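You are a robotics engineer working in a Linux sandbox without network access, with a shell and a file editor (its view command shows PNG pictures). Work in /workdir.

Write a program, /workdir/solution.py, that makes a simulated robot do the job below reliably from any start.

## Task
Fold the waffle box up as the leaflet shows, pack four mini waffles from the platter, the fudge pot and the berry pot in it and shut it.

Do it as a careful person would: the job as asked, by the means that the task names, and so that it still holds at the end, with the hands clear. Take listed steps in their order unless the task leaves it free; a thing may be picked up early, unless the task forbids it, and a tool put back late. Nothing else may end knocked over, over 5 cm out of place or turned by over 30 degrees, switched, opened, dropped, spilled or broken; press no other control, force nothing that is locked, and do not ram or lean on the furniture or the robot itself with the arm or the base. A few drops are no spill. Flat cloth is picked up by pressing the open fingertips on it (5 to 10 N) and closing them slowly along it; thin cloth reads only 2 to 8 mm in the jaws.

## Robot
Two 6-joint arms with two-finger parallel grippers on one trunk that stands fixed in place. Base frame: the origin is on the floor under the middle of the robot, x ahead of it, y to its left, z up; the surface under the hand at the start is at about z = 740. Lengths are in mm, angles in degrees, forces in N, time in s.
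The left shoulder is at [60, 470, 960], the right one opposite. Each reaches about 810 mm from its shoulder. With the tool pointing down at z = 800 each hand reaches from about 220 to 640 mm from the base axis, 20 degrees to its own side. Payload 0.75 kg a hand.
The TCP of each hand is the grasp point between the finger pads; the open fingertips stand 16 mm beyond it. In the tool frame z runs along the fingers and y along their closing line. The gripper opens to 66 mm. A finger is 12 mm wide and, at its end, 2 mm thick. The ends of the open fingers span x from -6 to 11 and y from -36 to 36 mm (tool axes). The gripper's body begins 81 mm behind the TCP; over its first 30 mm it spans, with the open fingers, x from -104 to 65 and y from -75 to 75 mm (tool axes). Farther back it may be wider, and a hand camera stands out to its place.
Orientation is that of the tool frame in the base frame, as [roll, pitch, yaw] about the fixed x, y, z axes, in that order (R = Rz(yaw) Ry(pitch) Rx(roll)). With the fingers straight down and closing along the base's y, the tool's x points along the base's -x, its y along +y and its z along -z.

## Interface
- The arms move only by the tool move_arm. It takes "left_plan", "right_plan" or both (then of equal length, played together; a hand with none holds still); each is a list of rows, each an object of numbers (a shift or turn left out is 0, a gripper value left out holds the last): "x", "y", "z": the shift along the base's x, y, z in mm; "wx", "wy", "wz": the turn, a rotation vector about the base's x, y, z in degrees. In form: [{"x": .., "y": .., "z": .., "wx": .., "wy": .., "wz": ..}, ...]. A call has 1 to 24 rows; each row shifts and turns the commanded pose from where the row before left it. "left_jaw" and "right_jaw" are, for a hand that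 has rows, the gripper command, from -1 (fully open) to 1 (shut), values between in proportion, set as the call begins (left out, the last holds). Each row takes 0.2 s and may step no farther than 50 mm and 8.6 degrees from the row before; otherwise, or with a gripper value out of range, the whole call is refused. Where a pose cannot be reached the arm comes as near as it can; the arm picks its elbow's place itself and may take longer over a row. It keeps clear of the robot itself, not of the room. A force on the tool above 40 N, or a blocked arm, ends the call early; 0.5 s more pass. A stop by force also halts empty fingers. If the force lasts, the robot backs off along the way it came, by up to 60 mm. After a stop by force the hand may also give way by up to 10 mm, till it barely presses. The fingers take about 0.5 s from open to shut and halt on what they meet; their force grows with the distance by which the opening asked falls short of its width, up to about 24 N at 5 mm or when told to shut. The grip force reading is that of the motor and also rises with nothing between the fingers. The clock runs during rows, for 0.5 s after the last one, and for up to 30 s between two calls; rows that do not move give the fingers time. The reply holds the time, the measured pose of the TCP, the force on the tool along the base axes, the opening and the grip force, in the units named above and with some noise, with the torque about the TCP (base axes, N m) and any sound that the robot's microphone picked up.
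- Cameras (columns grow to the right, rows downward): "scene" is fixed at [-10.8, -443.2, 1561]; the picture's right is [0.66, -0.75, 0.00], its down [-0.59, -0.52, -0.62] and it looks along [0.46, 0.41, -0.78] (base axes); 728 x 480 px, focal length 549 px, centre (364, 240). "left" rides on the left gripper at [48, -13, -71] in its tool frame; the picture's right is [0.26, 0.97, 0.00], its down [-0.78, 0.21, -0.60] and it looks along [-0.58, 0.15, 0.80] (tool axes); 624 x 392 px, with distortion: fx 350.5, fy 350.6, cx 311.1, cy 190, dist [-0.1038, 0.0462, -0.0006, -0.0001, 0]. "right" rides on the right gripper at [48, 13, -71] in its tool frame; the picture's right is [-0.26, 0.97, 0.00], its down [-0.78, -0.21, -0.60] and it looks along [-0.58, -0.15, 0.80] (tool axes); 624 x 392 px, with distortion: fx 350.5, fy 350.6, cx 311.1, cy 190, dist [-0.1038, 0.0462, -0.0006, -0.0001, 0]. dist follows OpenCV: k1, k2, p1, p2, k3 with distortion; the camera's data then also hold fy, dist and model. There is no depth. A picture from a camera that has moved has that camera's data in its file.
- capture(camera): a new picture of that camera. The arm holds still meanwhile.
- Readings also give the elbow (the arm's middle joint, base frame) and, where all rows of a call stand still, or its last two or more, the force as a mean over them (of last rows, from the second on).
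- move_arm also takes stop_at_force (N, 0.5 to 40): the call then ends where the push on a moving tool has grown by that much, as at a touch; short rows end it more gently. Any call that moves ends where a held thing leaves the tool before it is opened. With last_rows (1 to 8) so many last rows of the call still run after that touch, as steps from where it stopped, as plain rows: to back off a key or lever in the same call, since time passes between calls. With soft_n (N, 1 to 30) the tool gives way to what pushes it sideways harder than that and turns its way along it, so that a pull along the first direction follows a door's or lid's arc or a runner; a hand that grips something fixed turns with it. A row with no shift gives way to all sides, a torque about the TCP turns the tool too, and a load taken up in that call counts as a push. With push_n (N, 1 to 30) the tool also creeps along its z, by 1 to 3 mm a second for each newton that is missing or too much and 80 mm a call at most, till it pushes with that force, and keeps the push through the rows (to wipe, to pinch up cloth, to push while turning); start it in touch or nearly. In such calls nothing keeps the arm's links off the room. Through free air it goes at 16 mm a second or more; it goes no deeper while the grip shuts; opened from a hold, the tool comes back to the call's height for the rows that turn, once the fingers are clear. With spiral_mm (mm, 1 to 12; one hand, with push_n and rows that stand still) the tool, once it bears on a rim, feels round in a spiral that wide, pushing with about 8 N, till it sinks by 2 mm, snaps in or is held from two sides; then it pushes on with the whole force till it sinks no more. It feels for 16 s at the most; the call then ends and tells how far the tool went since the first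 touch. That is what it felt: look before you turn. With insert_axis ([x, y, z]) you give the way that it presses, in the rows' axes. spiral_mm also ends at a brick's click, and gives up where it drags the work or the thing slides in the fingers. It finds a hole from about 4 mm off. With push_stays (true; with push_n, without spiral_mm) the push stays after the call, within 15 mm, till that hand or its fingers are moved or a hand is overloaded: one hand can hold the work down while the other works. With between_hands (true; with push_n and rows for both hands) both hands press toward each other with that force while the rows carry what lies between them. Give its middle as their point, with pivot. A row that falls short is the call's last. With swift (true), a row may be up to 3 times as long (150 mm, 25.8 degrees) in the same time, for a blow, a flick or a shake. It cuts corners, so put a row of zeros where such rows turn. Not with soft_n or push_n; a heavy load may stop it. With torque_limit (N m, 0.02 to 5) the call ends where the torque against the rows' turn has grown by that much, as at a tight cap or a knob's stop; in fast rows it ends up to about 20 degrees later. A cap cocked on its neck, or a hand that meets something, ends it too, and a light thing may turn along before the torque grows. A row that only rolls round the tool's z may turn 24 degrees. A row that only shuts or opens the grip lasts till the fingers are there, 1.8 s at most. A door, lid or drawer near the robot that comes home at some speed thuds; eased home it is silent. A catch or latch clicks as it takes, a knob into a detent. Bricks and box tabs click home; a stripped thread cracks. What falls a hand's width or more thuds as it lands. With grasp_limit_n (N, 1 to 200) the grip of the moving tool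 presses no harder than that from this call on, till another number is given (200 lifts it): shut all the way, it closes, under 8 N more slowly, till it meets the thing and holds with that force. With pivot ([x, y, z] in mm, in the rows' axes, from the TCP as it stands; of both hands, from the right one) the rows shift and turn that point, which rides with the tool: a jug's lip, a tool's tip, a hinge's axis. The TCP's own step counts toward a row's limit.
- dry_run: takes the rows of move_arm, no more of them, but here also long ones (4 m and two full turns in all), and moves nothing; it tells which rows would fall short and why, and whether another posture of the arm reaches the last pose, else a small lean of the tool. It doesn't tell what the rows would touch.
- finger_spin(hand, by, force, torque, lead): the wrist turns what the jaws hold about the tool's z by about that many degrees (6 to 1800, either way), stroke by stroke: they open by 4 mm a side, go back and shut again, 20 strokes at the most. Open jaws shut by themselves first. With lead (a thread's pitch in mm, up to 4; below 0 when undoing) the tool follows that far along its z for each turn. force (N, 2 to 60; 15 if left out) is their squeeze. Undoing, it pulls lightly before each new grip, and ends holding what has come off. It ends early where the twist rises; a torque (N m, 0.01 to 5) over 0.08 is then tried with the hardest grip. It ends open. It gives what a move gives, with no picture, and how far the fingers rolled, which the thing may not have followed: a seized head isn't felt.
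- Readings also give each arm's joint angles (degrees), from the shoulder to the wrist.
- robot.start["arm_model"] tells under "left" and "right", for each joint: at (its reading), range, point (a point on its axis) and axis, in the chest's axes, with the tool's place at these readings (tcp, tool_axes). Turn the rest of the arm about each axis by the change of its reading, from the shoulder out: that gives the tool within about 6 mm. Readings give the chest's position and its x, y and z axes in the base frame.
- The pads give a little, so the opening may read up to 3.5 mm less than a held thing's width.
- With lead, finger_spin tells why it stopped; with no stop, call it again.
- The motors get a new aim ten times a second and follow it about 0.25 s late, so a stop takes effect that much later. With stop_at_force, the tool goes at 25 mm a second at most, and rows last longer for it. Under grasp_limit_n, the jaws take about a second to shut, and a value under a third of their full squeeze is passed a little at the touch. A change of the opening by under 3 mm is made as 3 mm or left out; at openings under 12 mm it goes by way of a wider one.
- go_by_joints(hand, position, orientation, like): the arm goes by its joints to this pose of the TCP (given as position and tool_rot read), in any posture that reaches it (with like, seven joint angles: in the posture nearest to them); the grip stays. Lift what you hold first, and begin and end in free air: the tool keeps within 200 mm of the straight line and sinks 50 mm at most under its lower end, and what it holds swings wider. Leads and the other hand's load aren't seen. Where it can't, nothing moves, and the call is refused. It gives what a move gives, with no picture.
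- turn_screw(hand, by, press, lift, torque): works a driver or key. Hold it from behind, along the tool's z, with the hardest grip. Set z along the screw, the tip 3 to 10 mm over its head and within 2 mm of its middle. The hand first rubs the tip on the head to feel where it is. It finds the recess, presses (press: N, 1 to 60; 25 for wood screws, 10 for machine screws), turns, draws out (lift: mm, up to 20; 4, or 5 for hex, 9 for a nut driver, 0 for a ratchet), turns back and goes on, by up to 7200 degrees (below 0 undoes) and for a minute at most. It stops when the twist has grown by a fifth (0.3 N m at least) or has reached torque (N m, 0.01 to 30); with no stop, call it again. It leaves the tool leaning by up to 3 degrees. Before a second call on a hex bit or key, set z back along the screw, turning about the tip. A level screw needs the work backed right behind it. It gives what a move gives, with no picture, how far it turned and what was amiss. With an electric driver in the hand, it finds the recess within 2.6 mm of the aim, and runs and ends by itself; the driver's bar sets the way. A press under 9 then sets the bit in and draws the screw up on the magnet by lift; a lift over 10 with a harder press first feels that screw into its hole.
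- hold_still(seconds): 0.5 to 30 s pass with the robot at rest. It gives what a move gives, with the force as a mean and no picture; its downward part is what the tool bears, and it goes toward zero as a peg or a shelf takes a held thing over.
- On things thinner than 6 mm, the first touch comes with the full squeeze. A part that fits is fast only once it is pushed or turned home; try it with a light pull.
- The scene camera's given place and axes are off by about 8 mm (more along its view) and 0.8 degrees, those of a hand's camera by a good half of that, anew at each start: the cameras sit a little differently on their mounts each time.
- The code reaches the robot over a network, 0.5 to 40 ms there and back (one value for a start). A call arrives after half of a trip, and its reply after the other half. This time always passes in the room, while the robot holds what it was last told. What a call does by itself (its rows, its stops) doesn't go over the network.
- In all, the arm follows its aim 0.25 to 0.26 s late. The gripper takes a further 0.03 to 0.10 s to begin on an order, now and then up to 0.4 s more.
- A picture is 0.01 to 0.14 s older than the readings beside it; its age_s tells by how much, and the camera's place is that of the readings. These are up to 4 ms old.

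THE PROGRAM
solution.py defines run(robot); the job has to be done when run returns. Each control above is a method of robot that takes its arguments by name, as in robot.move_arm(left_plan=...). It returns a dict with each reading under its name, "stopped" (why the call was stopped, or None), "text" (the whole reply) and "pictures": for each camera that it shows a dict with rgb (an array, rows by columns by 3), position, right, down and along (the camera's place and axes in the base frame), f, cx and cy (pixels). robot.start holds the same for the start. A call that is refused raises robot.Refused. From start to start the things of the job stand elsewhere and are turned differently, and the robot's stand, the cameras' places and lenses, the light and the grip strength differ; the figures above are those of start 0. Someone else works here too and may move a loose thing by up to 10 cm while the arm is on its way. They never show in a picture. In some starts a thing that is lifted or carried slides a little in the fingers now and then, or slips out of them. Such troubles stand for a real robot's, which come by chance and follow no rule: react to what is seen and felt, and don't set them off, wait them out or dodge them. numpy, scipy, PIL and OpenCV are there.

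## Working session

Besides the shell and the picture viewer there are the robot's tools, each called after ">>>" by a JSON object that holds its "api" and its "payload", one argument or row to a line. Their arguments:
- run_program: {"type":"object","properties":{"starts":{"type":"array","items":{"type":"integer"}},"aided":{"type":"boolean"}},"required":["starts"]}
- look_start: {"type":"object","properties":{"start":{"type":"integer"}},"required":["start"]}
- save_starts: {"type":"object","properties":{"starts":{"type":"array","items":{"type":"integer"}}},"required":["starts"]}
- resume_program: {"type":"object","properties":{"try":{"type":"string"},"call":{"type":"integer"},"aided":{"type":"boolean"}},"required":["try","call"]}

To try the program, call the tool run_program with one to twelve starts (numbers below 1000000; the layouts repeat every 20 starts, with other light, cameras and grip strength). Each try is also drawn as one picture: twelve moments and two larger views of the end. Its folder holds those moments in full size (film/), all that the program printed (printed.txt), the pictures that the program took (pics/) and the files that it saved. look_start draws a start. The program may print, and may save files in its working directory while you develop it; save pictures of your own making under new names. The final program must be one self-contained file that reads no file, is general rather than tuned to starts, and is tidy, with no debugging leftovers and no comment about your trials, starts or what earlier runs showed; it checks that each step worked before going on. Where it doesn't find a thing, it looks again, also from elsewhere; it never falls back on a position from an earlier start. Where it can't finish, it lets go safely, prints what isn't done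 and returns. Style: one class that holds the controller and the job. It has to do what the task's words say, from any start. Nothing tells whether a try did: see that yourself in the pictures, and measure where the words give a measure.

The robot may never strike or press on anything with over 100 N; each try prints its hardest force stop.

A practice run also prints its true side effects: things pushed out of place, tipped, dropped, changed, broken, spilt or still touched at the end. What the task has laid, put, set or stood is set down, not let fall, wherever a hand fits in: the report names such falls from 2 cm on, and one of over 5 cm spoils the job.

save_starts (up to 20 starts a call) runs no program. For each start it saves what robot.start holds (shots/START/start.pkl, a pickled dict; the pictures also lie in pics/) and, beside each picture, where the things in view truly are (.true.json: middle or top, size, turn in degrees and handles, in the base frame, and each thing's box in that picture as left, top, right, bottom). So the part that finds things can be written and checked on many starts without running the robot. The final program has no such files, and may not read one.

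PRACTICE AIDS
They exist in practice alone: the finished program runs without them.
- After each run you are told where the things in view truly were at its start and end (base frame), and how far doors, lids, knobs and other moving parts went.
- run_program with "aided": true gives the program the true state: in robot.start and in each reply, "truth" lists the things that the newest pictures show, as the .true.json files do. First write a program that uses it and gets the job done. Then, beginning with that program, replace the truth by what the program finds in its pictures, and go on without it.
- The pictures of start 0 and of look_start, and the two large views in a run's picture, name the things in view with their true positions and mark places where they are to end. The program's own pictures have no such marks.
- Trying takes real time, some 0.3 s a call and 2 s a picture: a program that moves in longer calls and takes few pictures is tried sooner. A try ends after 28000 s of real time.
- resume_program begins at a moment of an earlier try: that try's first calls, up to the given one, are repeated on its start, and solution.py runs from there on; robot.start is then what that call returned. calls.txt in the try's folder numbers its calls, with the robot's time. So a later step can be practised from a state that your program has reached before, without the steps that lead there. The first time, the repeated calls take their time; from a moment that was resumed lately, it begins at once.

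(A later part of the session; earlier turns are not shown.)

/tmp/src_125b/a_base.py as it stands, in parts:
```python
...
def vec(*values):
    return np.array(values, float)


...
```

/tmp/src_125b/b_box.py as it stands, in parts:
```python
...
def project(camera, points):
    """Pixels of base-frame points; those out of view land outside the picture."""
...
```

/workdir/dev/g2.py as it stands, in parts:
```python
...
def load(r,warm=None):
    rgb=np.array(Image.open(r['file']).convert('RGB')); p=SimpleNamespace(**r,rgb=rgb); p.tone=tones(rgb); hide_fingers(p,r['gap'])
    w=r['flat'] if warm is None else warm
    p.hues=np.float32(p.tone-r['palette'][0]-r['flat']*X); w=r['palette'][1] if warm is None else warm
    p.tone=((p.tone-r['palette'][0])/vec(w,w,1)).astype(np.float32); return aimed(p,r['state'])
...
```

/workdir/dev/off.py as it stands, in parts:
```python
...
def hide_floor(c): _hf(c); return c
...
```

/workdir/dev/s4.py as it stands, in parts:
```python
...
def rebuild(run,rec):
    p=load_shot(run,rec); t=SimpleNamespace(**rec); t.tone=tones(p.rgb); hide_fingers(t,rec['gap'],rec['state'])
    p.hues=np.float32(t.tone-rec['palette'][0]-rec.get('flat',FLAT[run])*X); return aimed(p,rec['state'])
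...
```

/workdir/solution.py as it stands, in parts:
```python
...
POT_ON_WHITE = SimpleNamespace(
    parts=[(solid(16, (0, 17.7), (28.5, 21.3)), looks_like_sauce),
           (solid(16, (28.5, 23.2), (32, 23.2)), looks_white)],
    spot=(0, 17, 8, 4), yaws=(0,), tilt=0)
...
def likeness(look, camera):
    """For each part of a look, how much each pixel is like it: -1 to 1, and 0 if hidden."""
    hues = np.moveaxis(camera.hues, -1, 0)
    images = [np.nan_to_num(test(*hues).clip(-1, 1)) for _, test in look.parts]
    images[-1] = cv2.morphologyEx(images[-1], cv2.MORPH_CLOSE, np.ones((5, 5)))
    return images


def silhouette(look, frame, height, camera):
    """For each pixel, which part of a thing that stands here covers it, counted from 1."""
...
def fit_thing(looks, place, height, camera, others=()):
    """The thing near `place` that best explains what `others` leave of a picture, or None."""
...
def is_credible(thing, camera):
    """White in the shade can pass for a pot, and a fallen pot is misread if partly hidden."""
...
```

```bash
cd /workdir && cat src/h_run.py src/e_ctl.py
```

```text
    # --------------------------------------------------------------------------- the job

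    def put_load_back(self):
        thing = self.load
        if thing and self.holds(thing.kind):
            rise = TABLE + CARRIED + thing.kind.hold - self.aim(RIGHT)[0][2]
            self.shift(RIGHT, rise * Z, speed=15)
            self.move(RIGHT, holding_pose(thing, CARRIED), frame=thing.frame, speed=20)
            self.lower_load(thing.frame, thing.height)

    def let_go(self):
        """Free the hands, the one that holds the box last, and take them out of the way."""
        moves = [lambda hand: self.move(hand, push=0 * Z, rows=2),
                 lambda hand: self.move(hand, gap=min(OPEN, max(25, self.gap(hand) + 14)), rows=4),
                 lambda hand: self.shift(hand, -70 * self.aim(hand)[1][:, 2], speed=10),
                 lambda hand: self.shift(hand, max(0, TABLE + 200 - self.aim(hand)[0][2]) * Z),
                 self.park]
        with suppress(RuntimeError):
            self.put_load_back()
        self.may_have_fallen |= bool(self.load)
        self.load = self.packed = None
        for hand in (RIGHT, LEFT) if self.tray_frame is None else (LEFT, RIGHT):
            for move in moves:
                with suppress(RuntimeError):
                    move(hand)
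        self.floor_held, self.tray_frame = False, None

    def plan(self):
        """The leaflet's steps: what each is called, what does it, and the folds that it moves."""
        lid = {"back wall": (0, 92), "lid": (-15, 96)}
        plan = [("find the blank", self.calibrate, None)]
        for sx, which in SIDES.items():
            plan.append((f"fold the {which} side up", partial(self.fold_side, sx),
                         {f"{which} side": (0, 100)}))
        for sx in (1, -1):
            plan.append((f"fold the {SIDES[sx]} front ear in", partial(self.fold_ear, sx, -1), {}))
        plan += [("raise the front wall", self.raise_front, FRONT_SCANS),
                 ("roll the inner wall over", self.roll_inner_wall,
                  {**FRONT_SCANS, "inner wall": (-10, 130)})]
        for sx, which in SIDES.items():
            plan.append((f"fold the {which} back ear in", partial(self.fold_ear, sx, 1), {}))
        plan.append(("raise the back wall", self.raise_back_wall, lid))
        for sx, which in SIDES.items():
            plan.append((f"fold the {which} wing in", partial(self.fold_wing, sx),
                         {**lid, f"{which} wing": (-20, 100)}))
        plan.append(("fold the flap in", self.fold_flap, {**lid, "flap": (-30, 90)}))
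        for count, kind in enumerate((kind for kind in GOODS for _ in kind.slots), 1):
            plan.append((f"pack a {kind.name}", partial(self.pack, count), lid))
        return plan + [("shut the box", self.shut, lid)]

    def attempt(self, name, step, scans):
        for count in range(TRIES):
            self.failures = count
            try:
                if count and scans is not None:
                    self.look(*HANDS[:count - 1], scans=scans)
                step()
                return True
            except RuntimeError as trouble:
                print(f"While trying to {name}: {trouble}.")
                self.let_go()
        return False

    def begin(self):
        self.take_over({hand: self.joints_at(hand, PARKED[hand], BASE) for hand in HANDS})

    def run(self):
        self.begin()
        plan = self.plan()
        while plan and self.attempt(*plan[0]):
            plan.pop(0)
        if plan:
            print("Not done: " + "; ".join(name for name, _, _ in plan) + ".")
        else:
            for hand in HANDS:
                self.park(hand)
            print("The box is folded, packed and shut.")
class WaffleBoxJob:
    """Drives the arms, follows the box by eye, and does the job step by step.

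    Whatever goes wrong in a step is raised as RuntimeError; `attempt` then frees the hands,
    looks again and repeats the step from the state that the box is in.
    """

    def __init__(self, robot):
        self.robot, self.reply = robot, robot.start
        self.state = np.zeros(STATE_SIZE)
        self.folds = dict.fromkeys(CARD.names, 0.0)
        self.palettes = dict.fromkeys((SCENE, *HANDS), USUAL_PALETTE)
        self.flat_warmth = USUAL_PALETTE[1]
        self.arms, self.sounds, self.emptied = {}, [], []
        self.floor_held, self.tray_frame, self.load, self.packed = False, None, None, None
        self.failures, self.may_have_fallen = 0, False

    # --------------------------------------------------------------------------- readings

    @property
    def box(self):
        return self.state[BOX].copy()

    def error(self, hand):
        return self.state[ERRORS[hand]]

    def gap(self, hand):
        return self.reply[f"{hand}_finger_gap"]

    def read_joints(self, hand):
        return np.delete(self.reply[f"{hand}_joint angles"], 2)

    def read_pose(self, hand):
        tool = Rotation.from_euler("xyz", self.reply[f"{hand}_tool_rot"], degrees=True)
        return vec(*self.reply[f"{hand}_position"]), tool.as_matrix()

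    def true_joints(self, hand):
        """The joints' true angles; the tool's pose is read more finely than they are."""
        coarse = self.read_joints(hand)
        fine = joints_for(hand, *self.read_pose(hand), coarse)
        return (fine if np.abs(fine - coarse).max() < 0.3 else coarse) + self.error(hand)[5:11]

    def aim(self, hand, tip=TIP):
        """The pose that the hand is aiming at, in the base frame."""
        arm = linkage(hand, self.arms[hand].aim, self.error(hand))
        return arm.tcp + arm.tool @ tip, arm.tool, tip

    def lag(self, hand):
        """From the fingertips to where they are meant to be, in the base frame."""
        arm = linkage(hand, self.true_joints(hand), self.error(hand))
        return self.aim(hand)[0] - arm.tcp - arm.tool @ TIP

    # ------------------------------------------------------------------------ arm control

    def order_for(self, hand):
        """The pose to command so that the soft, sticky joints come to rest at the aim."""
        arm = self.arms[hand]
        weight = weight_torques(hand, arm.aim)
        ordered = linkage(hand, arm.strained - self.error(hand)[5:11] - SAG * weight + arm.bias
                          + arm.sense * (PLAY + PLAY_PER_LOAD * np.abs(weight)))
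        return ordered.tcp, ordered.tool

    def call(self, control, **options):
        """Use one of the robot's controls; returns why it ended early, if it did."""
        self.reply = control(**options)
        self.sounds += re.findall(r"\w+", self.reply.get("heard") or "")
        return self.reply["stopped"] or "a move fell short" * ("out of reach" in self.reply["text"])

    def restate(self):
        """Give both orders as poses: rows only tell changes, and any stop resets both hands."""
        for _ in range(3):
            stopped = False
            for hand, arm in self.arms.items():
                tcp, tool = arm.order
                angles = Rotation.from_matrix(tool).as_euler("xyz", degrees=True)
                try:
                    stopped |= bool(self.call(
                        self.robot.go_by_joints, hand=hand, position=tcp.tolist(),
                        orientation=angles.tolist(), like=np.insert(arm.aim, 2, 0).tolist()))
                except self.robot.Refused:
                    arm.order = self.read_pose(hand)
            if not stopped:
                return

    def take_over(self, postures):
        """Begin to control the arms afresh, at these joint angles."""
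        for hand, joints in postures.items():
            self.arms[hand] = SimpleNamespace(aim=joints, strained=joints, sense=np.zeros(6),
                                              bias=np.zeros(6), push=np.zeros(3), tip=TIP)
            self.arms[hand].order = self.order_for(hand)
        self.restate()

    def carry_on(self, stop):
        """After a stop: go on if card has only sprung off a finger, else give the step up."""
        if self.load or "left the tool" not in stop:
            self.take_over({hand: self.true_joints(hand) for hand in HANDS})
            raise RuntimeError(stop)
        self.restate()

    def orders_along(self, hand, path, push):
        """The poses to command along a path of joint angles while the push changes to `push`."""
        arm = self.arms[hand]
        orders = [arm.order]
        for joints, force in zip(path, steps(arm.push, push, len(path))):
            strained = joints + GIVE * push_torques(hand, joints, force, arm.tip)
            change = strained - arm.strained
            arm.sense = np.where(np.abs(change) > 0.01, np.sign(change), arm.sense)
            arm.bias = arm.bias * np.exp(-np.abs(change) / 3)
            arm.aim, arm.strained, arm.push = joints, strained, force
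            (tcp, tool), (last_tcp, last_tool) = self.order_for(hand), arm.order
            shift, spin = tcp - last_tcp, turn_between(last_tool, tool)
            part = 1 / max(1, np.linalg.norm(shift) / 49, np.linalg.norm(spin) / 8.5)
            arm.order = last_tcp + part * shift, turn(part * spin) @ last_tool
            orders.append(arm.order)
        return orders

    def play(self, paths, gaps=None, pushes=None, grip=None):
        """Run equally long joint paths; `pushes` are forces that the hands are to end with."""
        for hand, path in paths.items():
            if min(map(joint_margin, path)) < 1:
                raise RuntimeError(f"a pose is beyond the {hand} arm's joints")
        options = {f"{hand}_jaw": float(np.clip(1 - gap / 33, -1, 1))
                   for hand, gap in (gaps or {}).items() if gap is not None}
        if grip:
            options["grasp_limit_n"] = grip
        pushes = {hand: self.arms[hand].push for hand in paths} | (pushes or {})
        orders = {hand: self.orders_along(hand, path, pushes[hand]) for hand, path in paths.items()}
        done, count = 0, max(map(len, paths.values()))
        while done < count:
            for hand, poses in orders.items():
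                part = poses[done:done + 25]
                options[f"{hand}_plan"] = [
                    dict(zip(("x", "y", "z", "wx", "wy", "wz"),
                             np.r_[b[0] - a[0], turn_between(a[1], b[1])].tolist()))
                    for a, b in zip(part, part[1:])]
            stop = self.call(self.robot.move_arm, **options)
            row = re.search(r"row (\d+)", stop)
            done = min(count, done + (int(row.group(1)) if row else 24))
            for hand, poses in orders.items():
                self.arms[hand].order = poses[done]
            if stop:
                self.carry_on(stop)

    def follow(self, ways, speed=25, spin=6, rows=1, **options):
        """Move the hands together, in straight lines, through poses in the base frame."""
        paths = {hand: [self.arms[hand].aim] for hand in ways}
        last = {hand: self.aim(hand) for hand in ways}
        for poses in zip(*ways.values()):
            legs, count = {}, rows
            for hand, (place, axes, tip) in zip(ways, poses):
                from_place, from_axes, from_tip = last[hand]
                start = from_place + from_axes @ (tip - from_tip)
                legs[hand] = start, place - start, from_axes, turn_between(from_axes, axes), tip
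                travel = np.linalg.norm(place - axes @ tip - start + from_axes @ tip)
                count = max(count, travel / speed, np.linalg.norm(legs[hand][3]) / spin)
                last[hand], self.arms[hand].tip = (place, axes, tip), tip
            for hand, (start, shift, from_axes, turning, tip) in legs.items():
                for part in steps(0, 1, int(np.ceil(count))):
                    tool = turn(part * turning) @ from_axes
                    paths[hand].append(joints_for(hand, start + part * shift - tool @ tip, tool,
                                                  paths[hand][-1], self.error(hand)))
        self.play({hand: path[1:] for hand, path in paths.items()}, **options)

    def move(self, hand, *poses, frame=None, gap=None, push=None, **options):
        """Move one hand through poses in the box's frame; with none, it stays where it is."""
        frame = self.box if frame is None else frame
        way = [placed(pose, frame) for pose in poses] or [self.aim(hand, self.arms[hand].tip)]
        pushes = {} if push is None else {hand: turn(frame[2] * Z) @ push}
        self.follow({hand: way}, gaps={hand: gap}, pushes=pushes, **options)

    def joints_at(self, hand, pose, frame=None):
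        place, axes, tip = placed(pose, self.box if frame is None else frame)
        return joints_for(hand, place - axes @ tip, axes, None, self.error(hand))

    def swing(self, hand, pose, frame=None, gap=None):
        """Go to a pose through free air, by the joints."""
        start, end = self.arms[hand].aim, self.joints_at(hand, pose, frame)
        fine = [linkage(hand, joints) for joints in np.linspace(start, end, 13)]
        count = 12 * max(max(np.linalg.norm(b.tcp - a.tcp) / 35,
                             np.linalg.norm(turn_between(a.tool, b.tool)) / 7.5)
                         for a, b in zip(fine, fine[1:]))
        self.arms[hand].tip = pose[2]
        self.play({hand: [*steps(start, end, int(count) + 1), end]}, {hand: gap}, {hand: 0 * Z})
        if np.linalg.norm(self.lag(hand)) > 7:
            self.restate()

    def settle(self, hand, tolerance=0.8, rounds=4):
        """Trim away what the friction leaves between the hand and its aim."""
        arm = self.arms[hand]
        for _ in range(rounds):
            if np.linalg.norm(self.lag(hand)) <= tolerance:
                break
            miss = arm.aim - self.true_joints(hand)
            matters, onward = np.abs(miss) * LEVER > 0.3, np.sign(miss) == arm.sense
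            arm.bias = np.where(matters, np.where(onward, arm.bias + miss, arm.bias / 2), arm.bias)
            arm.sense = np.where(matters, np.sign(miss), arm.sense)
            self.play({hand: [arm.aim]})

    def shift(self, hand, distance, **options):
        """Move the hand by a distance in the base frame."""
        place, axes, tip = self.aim(hand)
        self.follow({hand: [(place + distance, axes, tip)]}, **options)

    def wait(self, seconds):
        if stop := self.call(self.robot.hold_still, seconds=seconds):
            self.carry_on(stop)

    def park(self, hand):
        self.swing(hand, PARKED[hand], BASE, OPEN)

    # ---------------------------------------------------------------------------- looking

    def picture(self, name):
        raw = self.robot.capture(camera=name)["pictures"][name]
        axes = Rotation.from_matrix(np.column_stack([raw["right"], raw["down"], raw["along"]]))
        picture = SimpleNamespace(
            name=name, eye=vec(*raw["position"]), axes=axes.as_matrix(), tone=tones(raw["rgb"]),
            focal=vec(raw["f"], raw.get("fy", raw["f"])), centre=vec(raw["cx"], raw["cy"]),
            distortion=raw.get("dist", np.zeros(5)))
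        if name != SCENE:
            picture.joints = self.read_joints(name)
            hide_fingers(picture, self.gap(name), self.state)
        table, picture.warmth = self.palettes[name] = palette(picture, self.palettes[name])
        picture.hues = np.float32(picture.tone - table - self.flat_warmth * X)
        picture.tone = np.float32((picture.tone - table) / vec(picture.warmth, picture.warmth, 1))
        return picture

    def view(self, name):
        return aimed(self.picture(name), self.state)

    def fit_box(self, pictures, start, scans):
        """Fit the box near `start`; `scans` names the folds in doubt and their ranges."""
        spread = np.zeros(STATE_SIZE)
        spread[BOX], spread[FOLDS], spread[FOLD["floor"]] = (20, 20, 6), 1.5, 0
        state = fit_outline(pictures, start, start, spread, (20, 14, 9, 6, 4), scans)
        expected = start.copy()
        for name, (low, high) in scans.items():
            trials = np.tile(state, (int((high - low) / 3) + 1, 1))
            trials[:, FOLD[name]] = angles = np.linspace(low, high, len(trials))
            scores = [np.subtract(*agreement(pictures, trial)) for trial in trials]
            state = trials[np.argmax(scores - 0.05 * np.abs(angles - self.folds[name]))]
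            expected[FOLD[name]], spread[FOLD[name]] = state[FOLD[name]], 6
        state = fit_outline(pictures, state, expected, spread, (5, 4, 3, 2))
        return state, *agreement(pictures, state)

    def look(self, *hands, scans=None):
        """Find the box anew with the scene camera and the cameras of these hands."""
        pictures, scans = [self.picture(name) for name in (SCENE, *hands)], scans or {}
        start = self.state.copy()
        start[FOLDS] = list(self.folds.values())
        fit = self.fit_box(pictures, start, scans)
        if fit[1] < 60 or fit[2] > 0.15 * fit[1]:
            start = search_table(pictures[0], start, start[2] + np.arange(-40, 41, 5))
            fit = max(fit, self.fit_box(pictures, start, scans), key=lambda f: f[1] - f[2])
        state, confirmed, denied = fit
        if confirmed < 30 or denied > 0.4 * confirmed:
            raise RuntimeError("the box is not seen as it should be")
        self.state = state
        self.folds.update({name: state[FOLD[name]] for name in scans})
        return aimed(pictures[-1], state)

    def calibrate(self):
        """Find the flat blank, and from many views of it the errors of arms and cameras."""
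        spread = np.zeros(STATE_SIZE)
        spread[BOX], spread[ERRORS[SCENE]] = (30, 30, 10), SCENE_SPREAD
        pictures = [self.picture(SCENE)]
        self.state[BOX] = 450, 50, 0
        start = search_table(pictures[0], self.state, np.arange(-90, 91, 5))
        self.state = fit_outline(pictures, start, start, spread, (15, 10, 6, 4))
        for hand in HANDS:
            spread[ERRORS[hand]] = ARM_SPREAD
            for y, azimuth, tilt, roll, distance in VIEWS[hand]:
                pose = view_pose(hand, y * Y, leaning(azimuth - self.box[2], tilt, roll), distance)
                if self.reaches(hand, pose):
                    self.swing(hand, pose, gap=OPEN)
                    pictures.append(self.picture(hand))
            self.park(hand)
        expected = np.zeros(STATE_SIZE)
        expected[BOX] = self.box
        state = fit_outline(pictures, self.state, expected, spread,
                            (40, 30, 22, 15, 10, 6, 4, 3, 2, 2))
        counts = [agreement([picture], state) for picture in pictures]
        agreeing = sum(denied <= 10 + 0.6 * confirmed for confirmed, denied in counts)
        if agreeing < max(11, len(pictures) - 1):
            raise RuntimeError("the views of the blank do not agree")
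        self.state, self.flat_warmth = state, np.median([picture.warmth for picture in pictures])

    def reaches(self, hand, *poses, frame=None, margin=3):
        try:
            return all(joint_margin(self.joints_at(hand, pose, frame)) > margin for pose in poses)
        except RuntimeError:
            return False

    def approach(self, hand, pose, gap, scans=None):
        """Hover at a pose and look; follow the box if it turns out to lie elsewhere."""
        for _ in range(3):
            before = self.box
            self.swing(hand, pose, gap=gap)
            camera = self.look(hand, scans=scans)
            if self.is_at(before, 20, 8):
                return camera
        raise RuntimeError("the box does not stay in its place")

    def is_at(self, frame, distance, angle):
        off = self.box - frame
        return np.hypot(*off[:2]) <= distance and abs(off[2]) <= angle
```

```bash
cd /workdir && cat dev/s5.py; cat dev/hooks.py; tail -40 runs/126_start136/log.txt
```

```text
__name__='x'; exec(open('/workdir/dev/s4.py').read())
def outline(im,look,frame,h,cam,col):
    d=silhouette(look,frame,h,cam)
    for k in (1,2): cv2.drawContours(im,cv2.findContours(np.uint8(d==k),cv2.RETR_LIST,cv2.CHAIN_APPROX_NONE)[0],-1,col,1)
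def tile(run,r,crop=None):
    cam=hide_floor(rebuild(run,r)); box=r['state'][BOX]
    w=lambda g:np.abs((g[...,:2]-box[:2])@turn(box[2]*Z)[:2,:2]).max(-1)-SIDE_HINGE>20
    T=find_things(POT,[POT.outside]+POT.fallen,8,cam,w); im=cam.rgb.copy()
    for t in T: outline(im,t.look,t.frame,t.height,cam,(0,0,255) if t.look.tilt==0 else (255,0,0))
    cv2.putText(im,f"{run[4:]} {r['n']}",(5,20),0,.6,(255,255,0),2)
    return im,T
if len(sys.argv)>1 and sys.argv[1]=='show':
    ims=[]
    for a in sys.argv[2:]:
        run,n=a.split(':'); ims.append(tile(run,next(r for r in recs(run) if r['n']==int(n)))[0])
    show(ims)


# ======================================================================= development hooks
import pickle, os, traceback, zlib
np.set_printoptions(precision=1, suppress=True, linewidth=200)
TRUE_NAME = {'near side':'left side','far side':'right side','near front ear':'left front ear','far front ear':'right front ear','near back ear':'left back ear','far back ear':'right back ear','near wing':'left lid wing','far wing':'right lid wing','flap':'lid flap'}
SHORT = {'near side':'N','far side':'F','near front ear':'Nfe','far front ear':'Ffe','near back ear':'Nbe','far back ear':'Fbe','near wing':'Nw','far wing':'Fw','flap':'flap','front wall':'fw','wall top':'top','inner wall':'in','back wall':'bw','lid':'lid'}
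class Spy:
    def __init__(c, robot): c._r=robot; c.n=0; c.Refused=robot.Refused; c.start=robot.start; c.truth={}; c.raw=None; c.t=0; c.things=[]
    def __getattr__(c, k):
        f=getattr(c._r,k)
        def g(**kw):
            c.n+=1
            try: r=f(**kw)
            except c.Refused as e: log('REFUSED',k,str(e)[:150]); raise
            c.t=r.get('t',c.t)
            if k=='capture':
                c.raw=r['pictures'][kw['camera']]; c.things=r.get('truth') or []
                for t in c.things: c.truth[t['name'].replace('waffle box ','')]=t
            if r.get('stopped'): log(f'  #{c.n} STOP',r['stopped'][:80])
            if 'out of reach' in r.get('text',''): log(f'  #{c.n} SHORT',[l[:300] for l in r['text'].splitlines() if 'out of reach' in l])
            if r.get('heard'): log(f'  #{c.n} HEARD',r['heard'])
            return r
        return g
def log(*a,to=('log.txt','trace.txt')):
    for n in to:
        with open(n,'a') as f: print(*a,file=f)
class Dev(WaffleBoxJob):
    gauge=np.zeros(2)
    def picture(self, name):
        p=super().picture(name); r=self.robot
        rec={k:v for k,v in vars(p).items() if k not in('tone','hues')}; rec.update(n=r.n,palette=self.palettes[name],gap=None if name==SCENE else self.gap(name),truth=r.things)
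        self.shots.append(rec)
        with open('shots.pkl','ab') as f: pickle.dump(dict(rec,state=self.state,by=[f.name for f in traceback.extract_stack() if f.name not in('picture','view','<listcomp>')][-1]),f)
        return p
    def versus(self):
        T=self.robot.truth; b=T.get('waffle box'); out=''
        if b: out+='d(%.1f %.1f %.1f|%d)'%(*(self.box-[*b['centre'][:2],b['yaw']]),b['tilt'])
        for n,s in SHORT.items():
            t=T.get(TRUE_NAME.get(n,n),{}).get('now'); e=self.state[FOLD[n]]
            if t is not None and (abs(t-self.told.get(n,0))>2.5 or abs(t-e)>4): out+=f' {s}={t:.0f}/{e:.0f}'; self.told[n]=t
        return out
    def fit_box(self,*a):
        r=super().fit_box(*a); self.fits.append('%d:%d'%r[1:]); return r
    def look(self,*hands,scans=None):
        self.robot.truth={}; self.shots=[]; self.fits=[]; before=(self.state.copy(),dict(self.folds))
        try: return super().look(*hands,scans=scans)
        finally:
            log(f'  #{self.robot.n} t{self.robot.t:.0f} look {"".join(h[0] for h in hands)} (%.0f %.0f %.0f)'%tuple(self.box),self.versus(),*self.fits,self.held() if self.load else '')
            self.mark(f'n{self.robot.n}')
            with open('looks.pkl','ab') as f: pickle.dump(dict(n=self.robot.n,shots=self.shots,before=before,scans=scans,state=self.state,truth=self.robot.truth),f)
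    def peek(self,tag='',cam=SCENE):
        self.robot.truth={}; self.robot.capture(camera=cam); T=self.robot.truth; b=T.get('waffle box')
        log(f'  #{self.robot.n} peek',tag,b and (b['centre'][:2],b['yaw'],b['tilt']),' '.join(f"{s}={T[TRUE_NAME.get(n,n)]['now']:.0f}" for n,s in SHORT.items() if abs(T.get(TRUE_NAME.get(n,n),{}).get('now',0))>2))
    def calibrate(self):
        self.shots=[]
        try: super().calibrate()
        finally:
            log('  cal',self.versus(),self.error(LEFT),self.error(RIGHT),self.state[ERRORS[SCENE]])
            pickle.dump(self.shots,open(f'cal{self.robot.n}.pkl','wb'))
    def rep(self,hand,tag=''):
        a=linkage(hand,self.true_joints(hand),self.error(hand)); B=turn(-self.box[2]*Z); g=self.gap(hand)
        tips=[B@(a.tcp+a.tool@(TIP+k*g/2*Y)-vec(*self.box[:2],TABLE)) for k in (1,-1)]
        I=lambda v,f='%.1f':','.join(f%x for x in v)
        log(f'    #{self.robot.n}',tag,hand[0],*map(I,tips[:1+(g>9)]),'g',g,'%.0f'%self.reply[hand+'_finger_force'],'F',I(B@self.reply[hand+'_contact_force'],'%.0f'),'lag',I(B@self.lag(hand),'%.0f'),to=['trace.txt'])
    def play(self,paths,*a,**k):
        try: return super().play(paths,*a,**k)
        finally:
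            f=[f for f in traceback.extract_stack() if f.name not in('play','follow','move','swing','shift','clamp','settle')][-1]
            if getattr(self,'quiet',None) is not None: self.quiet.append(self.reply['right_contact_force'][2])
            else:
                for h in paths: self.rep(h,f'{f.name}:{f.lineno}')
            if getattr(self,'trace',None): self.peek(cam=SCENE if self.trace is True else self.trace)
    def check_hold(self,hand,thickness=2):
        log(f'  #{self.robot.n} hold {hand[0]} gap',self.gap(hand),'lag',turn(-self.box[2]*Z)@self.lag(hand)); super().check_hold(hand,thickness)
    def logged(self,step):
        def f():
            try: step()
            except RuntimeError as e: log('ERR',*[f'{f.name}:{f.lineno}' for f in traceback.extract_tb(e.__traceback__)[1:]],str(e)[:90]); raise
        return f
    def goods_truth(self):
        return ' '.join(t['name'][0]+'(%.0f %.0f %.0f|%.0f %d)'%(*self.in_box_frame(vec(*t['centre'][:2])+self.gauge),t['centre'][2]-740,wrap(t['yaw']-self.box[2],90),t['tilt']) for t in self.robot.things if 'mini' in t['name'] or 'pot' in t['name'])
    def say(self,things): return ' '.join(t.kind.name[0]+'(%.0f %.0f|%.0f)'%(*self.in_box_frame(t.frame),wrap(t.frame[2]-self.box[2],90) if t.look.tilt==0 else t.frame[2])+(f'T{t.look.tilt}' if t.look.tilt else '') for t in things)
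    def look_in_box(self,n):
        r=super().look_in_box(n); b=self.robot.truth.get('waffle box')
        if b: self.gauge=self.box[:2]-b['centre'][:2]
        log('    in box',self.say(r)); log('      true',self.goods_truth()); return r
    def seek(self,kind):
        r=super().seek(kind); log(f'    #{self.robot.n} seek',self.say(r)); log('      true',self.goods_truth()); return r
    def pick_up(self,thing,az):
        super().pick_up(thing,az); log(f'    #{self.robot.n} pick',self.say([thing]),'az %.0f'%az,'h',thing.height,self.gap(RIGHT))
    def sight(self,thing,camera,within):
        seen=fit_thing([thing.look],thing.frame,thing.height,camera)
        log(f'    #{self.robot.n} sight',seen and (seen.frame-thing.frame)[:2],to=['trace.txt']); return super().sight(thing,camera,within)
    def feel_down(self,pose,frame):
        self.quiet=[]
        try: r=None; r=super().feel_down(pose,frame); return r
        finally: q=self.quiet; self.quiet=None; log(f'    #{self.robot.n} felt',r if r is None else '%.1f'%r,'F',*q); self.rep(RIGHT,'felt')
    def held(self):
        a=linkage(RIGHT,self.true_joints(RIGHT),self.error(RIGHT)); tip=a.tcp+a.tool@vec(3.5,0,16)
        T=[t for t in self.robot.things if 'mini' in t['name'] or 'pot' in t['name']]
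        if not T: return ''
        t=min(T,key=lambda t:np.linalg.norm(vec(*t['centre'])-tip))
        return ' held(%.0f %.0f %.0f|%d) g%.0f'%(*((vec(*t['centre'])+np.r_[self.gauge,0]-tip)@turn(self.box[2]*Z)),t['tilt'],self.gap(RIGHT))
    def put_in_box(self,slot):
        if EXTRA.get((self.no,'put')) and not getattr(self,'faked',0): self.faked=1; self.state[0]+=8
        super().put_in_box(slot); log(f'    #{self.robot.n} put',slot[:2],'held at',self.goods_truth(),to=['trace.txt']); log('    put',slot[:2],to=['log.txt'])
    def mark(self,i):
        pickle.dump(({k:v for k,v in vars(self).items() if k not in('robot','shots','reply','no','trace','load','packed','emptied')},{k:v for k,v in self.reply.items() if k!='pictures'},self.robot.n),open(f'mark{i}.pkl','wb'))
def run(robot):
    job=Dev(Spy(robot)); job.told={}; job.shots=[]; first=0
    job.no=int(re.findall(r'start(\d+)',os.getcwd())[-1]); RESUME=RESUMES.get(job.no); log('clock',__import__('time').strftime('%H:%M:%S'))
    if RESUME:
        first=RESUME[1]; d,job.reply,job.robot.n=pickle.load(open(f'/workdir/runs/{RESUME[0]}/mark{first}.pkl','rb')); vars(job).update(d)
    else: job.begin()
    plan=job.plan(); job.trace=None
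    if isinstance(first,str):
        job.folds.update({n:job.state[FOLD[n]] for n in CARD.names})
        try: first=trial(job)
        except Exception as e: log(*[f'{f.name}:{f.lineno}' for f in traceback.extract_tb(e.__traceback__)],repr(e)[:90]); print('FAILED',repr(e)[:90]); first=None
        if first is None: job.mark(f'n{job.robot.n}'); job.peek('end'); return
    for i in range(first,min(len(plan),LAST+1)):
        job.mark(i); log(f'== {i} #{job.robot.n} t{job.robot.t:.0f}',plan[i][0])
        try:
            if (job.no,i) in EXTRA: log('EXTRA'); EXTRA[job.no,i](job)
            if not job.attempt(plan[i][0],job.logged(plan[i][1]),plan[i][2]): print('GAVE UP',i,plan[i][0]); log('GAVE UP'); break
        except Exception as e:
            log(*[f'{f.name}:{f.lineno}' for f in traceback.extract_tb(e.__traceback__)],repr(e)[:90]); print('FAILED',i,plan[i][0],repr(e)[:90]); break
    else: job.mark(i+1); log(f'== {i+1} #{job.robot.n} end'); print('done')
    job.peek('end')
      true m(53 33 13|1 0) m(-51 33 13|1 0) m(54 -33 13|1 0) m(-51 -34 13|1 0) f(121 -130 16|-6 0) b(218 -321 24|-23 0)
    #878 seek p(212 -322|-3)
      true m(-51 33 13|1 0) m(54 -33 13|1 0) m(-51 -34 13|1 0) f(121 -130 16|-6 0) b(218 -321 24|-23 0)
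    #900 felt 0.0 F 1.7 2.0 1.2 1.5 1.2 1.4 2.9 0.8 2.7 1.2 1.9 1.6 1.2 1.5 1.3 0.9 2.1 1.6
    #903 pick p(212 -322|7) az 10 h 8.0 42.0
  #905 t1562 look  (372 -32 3) d(6.0 -1.8 0.3|0) in=90/94 bw=36/41 lid=-1/-6 114:3  held(3 -2 7|0) g42
    #928 felt 0.0 F 0.9 0.4 0.7 0.5 0.8 0.4 1.6 0.4 0.6 1.3 0.7 0.9 1.7 1.5 0.7 1.6 0.6 2.3 1.9 1.1 1.4 4.5
    put [  2. -32.]
  #933 t1592 look r (372 -32 3) d(5.6 -1.9 0.1|0) in=90/94 bw=36/41 lid=-1/-6 181:5 
    in box w(54 34|1) w(-51 -33|1) w(-51 35|-0) w(55 -33|1) p(6 -32|-3)
      true m(53 33 13|1 0) m(-51 33 13|1 0) m(54 -33 13|1 0) m(-51 -34 13|1 0) f(121 -130 16|-6 0) b(6 -33 19|-30 0)
== 18 #933 t1592 pack a pot
ERR pack:1694 take:1658 seek:1954 seek:1518 no pot is to be seen
  #962 t1640 look  (372 -32 3) d(5.7 -2.1 0.1|0) in=90/94 lid=-1/-6 151:4 
  #965 t1644 look r (372 -32 3) d(5.8 -2.0 0.1|0) in=90/94 bw=36/41 186:5 
    in box w(54 34|1) w(-51 -33|1) w(-51 35|1) w(55 -33|1) p(6 -32|-3)
      true m(53 33 13|1 0) m(-51 33 13|1 0) m(54 -33 13|1 0) m(-51 -34 13|1 0) f(121 -130 16|-6 0) b(6 -33 19|-30 0)
ERR pack:1694 take:1658 seek:1954 seek:1518 no pot is to be seen
  #997 t1692 look l (372 -33 3) d(5.8 -2.7 0.1|0) in=90/94 lid=-1/-5 154:2 
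  #1000 t1696 look r (372 -32 3) d(5.8 -2.0 0.1|0) in=90/94 188:5 
    in box w(54 34|1) w(-51 -33|1) w(-51 35|1) w(54 -33|2) p(6 -32|-3)
      true m(53 33 13|1 0) m(-51 33 13|1 0) m(54 -33 13|1 0) m(-51 -34 13|1 0) f(121 -130 16|-6 0) b(6 -33 19|-30 0)
ERR pack:1694 take:1658 seek:1954 seek:1518 no pot is to be seen
  #1032 t1746 look lr (372 -32 3) d(5.8 -1.5 0.1|0) in=90/94 lid=-1/-6 171:7 
  #1035 t1750 look r (372 -32 3) d(5.9 -2.1 0.1|0) in=90/94 lid=-1/-5 187:5 
    in box w(54 34|2) w(-51 -33|1) w(-51 35|1) w(54 -33|1) p(6 -32|-3)
      true m(53 33 13|1 0) m(-51 33 13|1 0) m(54 -33 13|1 0) m(-51 -34 13|1 0) f(121 -130 16|-6 0) b(6 -33 19|-30 0)
ERR pack:1694 take:1658 seek:1954 seek:1518 no pot is to be seen
  #1066 t1795 look lr (372 -32 3) d(5.8 -2.1 0.1|0) in=90/94 lid=-1/-5 167:5 
  #1069 t1799 look r (372 -32 3) d(5.8 -2.1 0.1|0) in=90/94 lid=-1/-5 188:4 
    in box w(54 34|-0) w(-51 -33|-0) w(-51 35|-0) w(56 -32|2) p(6 -31|-3)
      true m(53 33 13|1 0) m(-51 33 13|1 0) m(54 -33 13|1 0) m(-51 -34 13|1 0) f(121 -130 16|-6 0) b(6 -33 19|-30 0)
ERR pack:1694 take:1658 seek:1954 seek:1518 no pot is to be seen
  #1100 t1843 look lr (372 -32 3) d(5.8 -2.3 0.1|0) in=90/94 lid=-1/-5 158:5 
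  #1103 t1847 look r (372 -32 3) d(5.7 -2.1 0.1|0) in=90/94 lid=-1/-5 194:4 
    in box w(53 34|1) w(-52 -33|1) w(-51 35|-0) w(55 -32|2) p(6 -32|-3)
      true m(53 33 13|1 0) m(-51 33 13|1 0) m(54 -33 13|1 0) m(-51 -34 13|1 0) f(121 -130 16|-6 0) b(6 -33 19|-30 0)
ERR pack:1694 take:1658 seek:1954 seek:1518 no pot is to be seen
GAVE UP
  #1132 peek end ([366.0, -30.0], 3.0, 0) Nw=90 Fw=90 flap=61 top=89 in=90 bw=36
```

```bash
cd /workdir && cat dev/s4.py; python3 - <<'E'
import pickle
def recs(run):
    f=open(f'/workdir/runs/{run}/shots.pkl','rb'); o=[]
    while True:
        try:o.append(pickle.load(f))
        except EOFError: return o
for r in recs('126_start136'):
    if 930<r['n']<1000: print(r['n'],r['name'],r['by'],r['eye'].round())
E
grep -n "SURVEYS\|BOX_VIEWS" -A6 src/d_poses.py | head -50; tail -30 runs/126_start130/log.txt
```

```text
# regression: stored surveys of full runs with the new finder
exec(open('/workdir/dev/off.py').read())
def rebuild(run,rec):
    p=load_shot(run,rec); t=SimpleNamespace(**rec); t.tone=tones(p.rgb); hide_fingers(t,rec['gap'],rec['state'])
    p.hues=np.float32(t.tone-rec['palette'][0]-rec.get('flat',FLAT[run])*X); return aimed(p,rec['state'])
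FLAT={}
def recs(run):
    R=list(pickles(f'/workdir/runs/{run}/shots.pkl')); FLAT[run]=np.median([r['warmth'] for r in R if r['by']=='calibrate']); return R
if __name__=='__main__':
  for run in sys.argv[1:]:
    for r in recs(run):
        if r['by']!='seek': continue
        cam=hide_floor(rebuild(run,r)); box=r['state'][BOX]
        w=lambda g:np.abs((g[...,:2]-box[:2])@turn(box[2]*Z)[:2,:2]).max(-1)-SIDE_HINGE>20
        t0=time.time(); T=[t for k in GOODS for t in find_things(k,[k.outside]+k.fallen,8,cam,w)]
        tr=[t for t in r['truth'] if ('pot' in t['name'] or 'mini' in t['name']) and w(vec(*t['centre']))]
        marg=[]
        for t in T:
            if t.kind is POT:
                a=fit_thing(FALLEN_POTS,t.frame,8,cam,[o for o in T if o is not t and o.kind is POT]); marg.append('%d/%d'%(t.score,a.score if a else 0))
        print(run,r['n'],len(tr),''.join(t.kind.name[0] if t.look.tilt==0 else 'T' for t in T),*marg,'%.1fs'%(time.time()-t0))
932 scene look [ 264.  -47. 1821.]
933 right look [ 297.   -9. 1000.]
935 right seek [ 267. -334. 1056.]
937 right seek [ 186. -618.  982.]
939 right seek [ 242. -222. 1035.]
941 right seek [ 243. -441. 1037.]
943 right seek [ 342. -628.  984.]
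945 right seek [ 241. -324. 1064.]
947 right seek [ 396. -473. 1028.]
949 right seek [ 341. -161. 1042.]
951 right seek [ 323. -380. 1049.]
962 scene look [ 264.  -47. 1821.]
964 scene look [ 264.  -47. 1821.]
965 right look [292.  -8. 999.]
967 right seek [ 268. -330. 1055.]
969 right seek [ 187. -617.  984.]
971 right seek [ 242. -222. 1035.]
973 right seek [ 242. -444. 1037.]
975 right seek [ 343. -630.  984.]
977 right seek [ 241. -325. 1066.]
981 right seek [ 397. -470. 1029.]
983 right seek [ 338. -157. 1042.]
985 right seek [ 322. -376. 1050.]
996 scene look [ 264.  -47. 1821.]
997 left look [ 277.  399. 1064.]
999 scene look [ 264.  -47. 1821.]
27:BOX_VIEWS = [(-45, 15, 170, 0, -14), (-30, -45, 230, 90, -14), (15, -75, 230, 120, -21)]
28:SURVEYS = [(315, -330, 230, 12, 0), (230, -560, 170, 60, 15), (290, -230, 210, 0, 0),
29-           (290, -440, 210, 10, 0), (360, -560, 170, 85, 15), (260, -330, 230, 10, -18),
30-           (430, -440, 200, 55, 0), (400, -160, 220, 15, 5), (330, -330, 220, 95, 0)]
31-
32-
33-def placed(pose, frame):
34-    """A pose given in a frame on the table, in the base frame."""
  #879 t1573 look l (371 -31 3) d(-0.7 -6.3 -0.4|0) 166:5 
  #882 t1577 look r (371 -31 3) d(-1.1 -5.5 -0.5|0) 202:5 
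    in box w(53 35|0) w(-50 37|-1) w(-53 -33|-1) w(55 -32|1) p(2 -31|-3)
      true m(53 34 13|0 0) m(-50 35 13|0 0) m(-53 -34 13|0 0) m(54 -32 13|0 0) f(46 -168 16|7 180) b(4 -32 19|-29 0)
    #885 seek p(39 -174|0)T180
      true m(53 34 13|0 0) m(-50 35 13|0 0) m(54 -32 13|0 0) f(46 -168 16|7 180) b(4 -32 19|-29 0)
ERR pack:1694 take:1667 help_pot_up:1649 pick_up:1956 pick_up:1599 sight:1959 sight:1587 the pot is no longer where it was
  #901 t1606 look lr (371 -31 3) d(-0.6 -6.2 -0.4|0) 169:6 
  #904 t1610 look r (371 -31 2) d(-1.0 -5.8 -0.5|0) 201:4 
    in box w(52 35|1) w(-49 37|-0) w(-53 -33|-0) w(55 -32|2) p(2 -31|-2)
      true m(53 34 13|1 0) m(-50 35 13|1 0) m(-53 -34 13|1 0) m(54 -32 13|1 0) f(46 -168 16|8 180) b(4 -32 19|-28 0)
    #910 seek p(42 -177|0)T180
      true m(53 34 13|1 0) m(-50 35 13|1 0) m(54 -32 13|1 0) f(46 -168 16|8 180) b(4 -32 19|-28 0)
ERR pack:1694 take:1667 help_pot_up:1649 pick_up:1956 pick_up:1599 sight:1959 sight:1587 the pot is no longer where it was
  #926 t1643 look lr (371 -31 3) d(-0.6 -6.3 -0.4|0) 166:6 
  #929 t1648 look r (371 -31 2) d(-1.1 -5.9 -0.5|0) 199:5 
    in box w(53 36|1) w(-49 37|-0) w(-53 -32|-0) w(55 -32|2) p(2 -30|-2)
      true m(53 34 13|1 0) m(-50 35 13|1 0) m(-53 -34 13|1 0) m(54 -32 13|1 0) f(46 -168 16|8 180) b(4 -32 19|-28 0)
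    #945 seek p(38 -173|0)T180
      true m(53 34 13|1 0) m(-50 35 13|1 0) m(54 -32 13|1 0) f(46 -168 16|8 180) b(4 -32 19|-28 0)
ERR pack:1694 take:1667 help_pot_up:1649 pick_up:1956 pick_up:1599 sight:1959 sight:1587 the pot is no longer where it was
  #961 t1703 look lr (371 -31 3) d(-0.6 -6.5 -0.4|0) 167:5 
  #964 t1707 look r (371 -31 2) d(-1.2 -5.7 -0.5|0) lid=-1/-5 201:4 
    in box w(52 35|2) w(-49 37|-0) w(-53 -33|-0) w(54 -33|2) p(2 -31|-2)
      true m(53 34 13|1 0) m(-50 35 13|1 0) m(-53 -34 13|1 0) m(54 -32 13|1 0) f(46 -168 16|8 180) b(4 -32 19|-28 0)
    #978 seek p(39 -173|0)T180
      true m(53 34 13|1 0) m(-50 35 13|1 0) m(54 -32 13|1 0) f(46 -168 16|8 180) b(4 -32 19|-28 0)
ERR pack:1694 take:1667 help_pot_up:1649 pick_up:1956 pick_up:1599 sight:1959 sight:1587 the pot is no longer where it was
GAVE UP
  #992 peek end ([372.0, -25.0], 3.0, 0) Nw=90 Fw=91 flap=61 fw=89 top=87 in=92
```

```bash
cd /workdir && python3 dev/s5.py show 126_start136:935 126_start136:939 126_start136:945 126_start136:949 126_start136:951 126_start136:937 && cp /tmp/m.png /tmp/m1.png; python3 - <<'E'
import pickle
def recs(run):
    f=open(f'/workdir/runs/{run}/shots.pkl','rb'); o=[]
    while True:
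        try:o.append(pickle.load(f))
        except EOFError: return o
for r in recs('126_start130'):
    if 880<r['n']<930: print(r['n'],r['name'],r['by'],r['eye'].round())
E
```

```text
881 scene look [ 319.  -16. 1842.]
882 right look [ 297.   -3. 1014.]
885 right seek [ 192. -614.  982.]
888 right pick_up [ 315. -203.  895.]
899 scene look [ 319.  -16. 1842.]
900 left look [ 281.  406. 1056.]
901 right look [ 283. -398. 1058.]
903 scene look [ 319.  -16. 1842.]
904 right look [ 297.   -5. 1014.]
906 right seek [ 244. -215. 1041.]
908 right seek [ 244. -435. 1037.]
910 right seek [ 347. -628.  982.]
913 right pick_up [ 319. -209.  895.]
924 scene look [ 319.  -16. 1842.]
925 left look [ 282.  406. 1057.]
926 right look [ 283. -399. 1058.]
928 scene look [ 319.  -16. 1842.]
929 right look [ 299.   -5. 1014.]
```

View /tmp/m1.png

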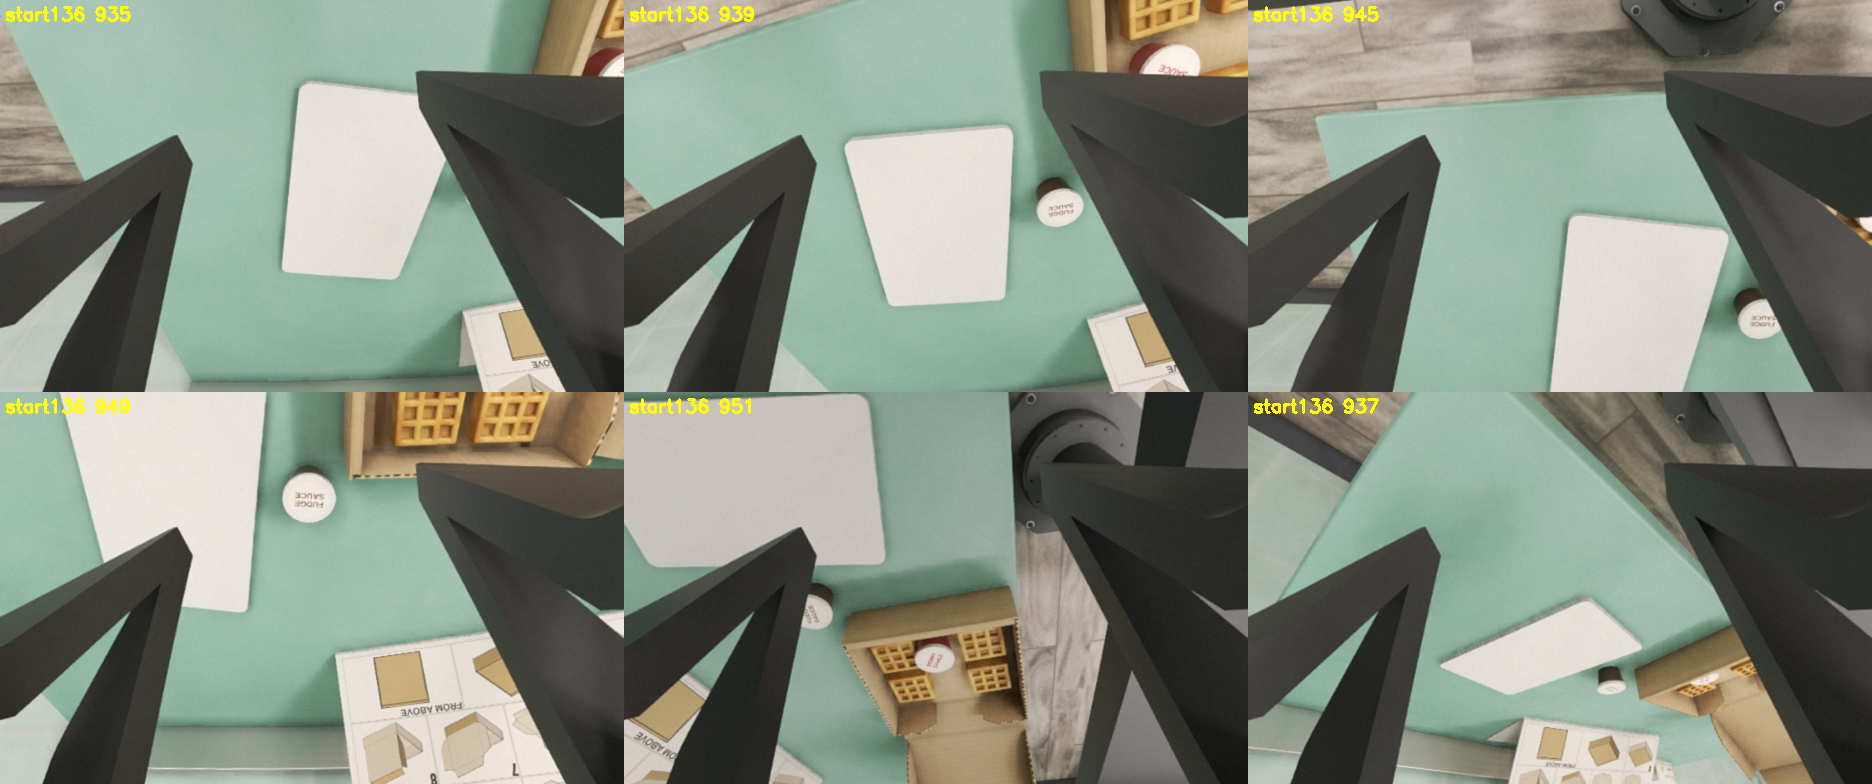

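```bash
cd /workdir && cat > dev/s11.py <<'E'
__name__='x'; exec(open('/workdir/dev/s4.py').read())
import sys
def why(run,n,name):
    r=next(r for r in recs(run) if r['n']==n); cam=rebuild(run,r); hide_floor(cam)
    t=next(t for t in r['truth'] if name in t['name']); print(run,n,t['centre'],t['tilt'])
    ims=likeness(POT_ON_WHITE,cam)
    fr=vec(*t['centre'][:2],0)
    for h in (0,8):
        f=fit_thing([POT_ON_WHITE],fr,h,cam)
        print(' h',h,f and (f.frame.round(1),f.score,f.redness,is_credible(f,cam)))
    d=silhouette(POT_ON_WHITE,fr,0,cam)
    for k in (1,2): print('  part',k,(d==k).sum(),np.nanmedian(cam.hues[d==k],0).round(2),ims[k-1][d==k].mean().round(2))
    p=project(cam,vec(*t['centre'])[None])[0].astype(int); s=np.s_[max(0,p[1]-60):p[1]+60,max(0,p[0]-60):p[0]+60]
    im=cam.rgb.copy()
    for k in (1,2): cv2.drawContours(im,cv2.findContours(np.uint8(d==k),cv2.RETR_LIST,cv2.CHAIN_APPROX_NONE)[0],-1,(0,0,255),1)
    return np.hstack([cv2.resize(a,(360,360),interpolation=cv2.INTER_NEAREST) for a in [im[s]]+[np.repeat(np.uint8(127+127*i[s])[...,None],3,2) for i in ims]])
out=[why(a.split(':')[0],int(a.split(':')[1]),a.split(':')[2]) for a in sys.argv[1:]]
cv2.imwrite('/tmp/m.png',np.vstack(out)[...,::-1])
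E
python3 dev/s11.py 126_start136:939:fudge 126_start136:937:fudge 126_start130:888:fudge
```

```text
126_start136 939 [494.0, -153.0, 756.0] 0
 h 0 None
 h 8 None
  part 1 465 [-0.1  -0.16 -1.01] -0.31
  part 2 1418 [-0.17  0.06  0.29] 0.64
126_start136 937 [494.0, -153.0, 756.0] 0
 h 0 None
 h 8 None
  part 1 361 [-0.11 -0.17 -1.04] -0.47
  part 2 335 [-0.21  0.05  0.24] 0.85
126_start130 888 [425.0, -191.0, 756.0] 180
 h 0 None
 h 8 None
  part 1 1531 [ 0.05 -0.17 -0.69] -0.35
  part 2 6729 [ 0.12 -0.16 -0.57] -0.99
```

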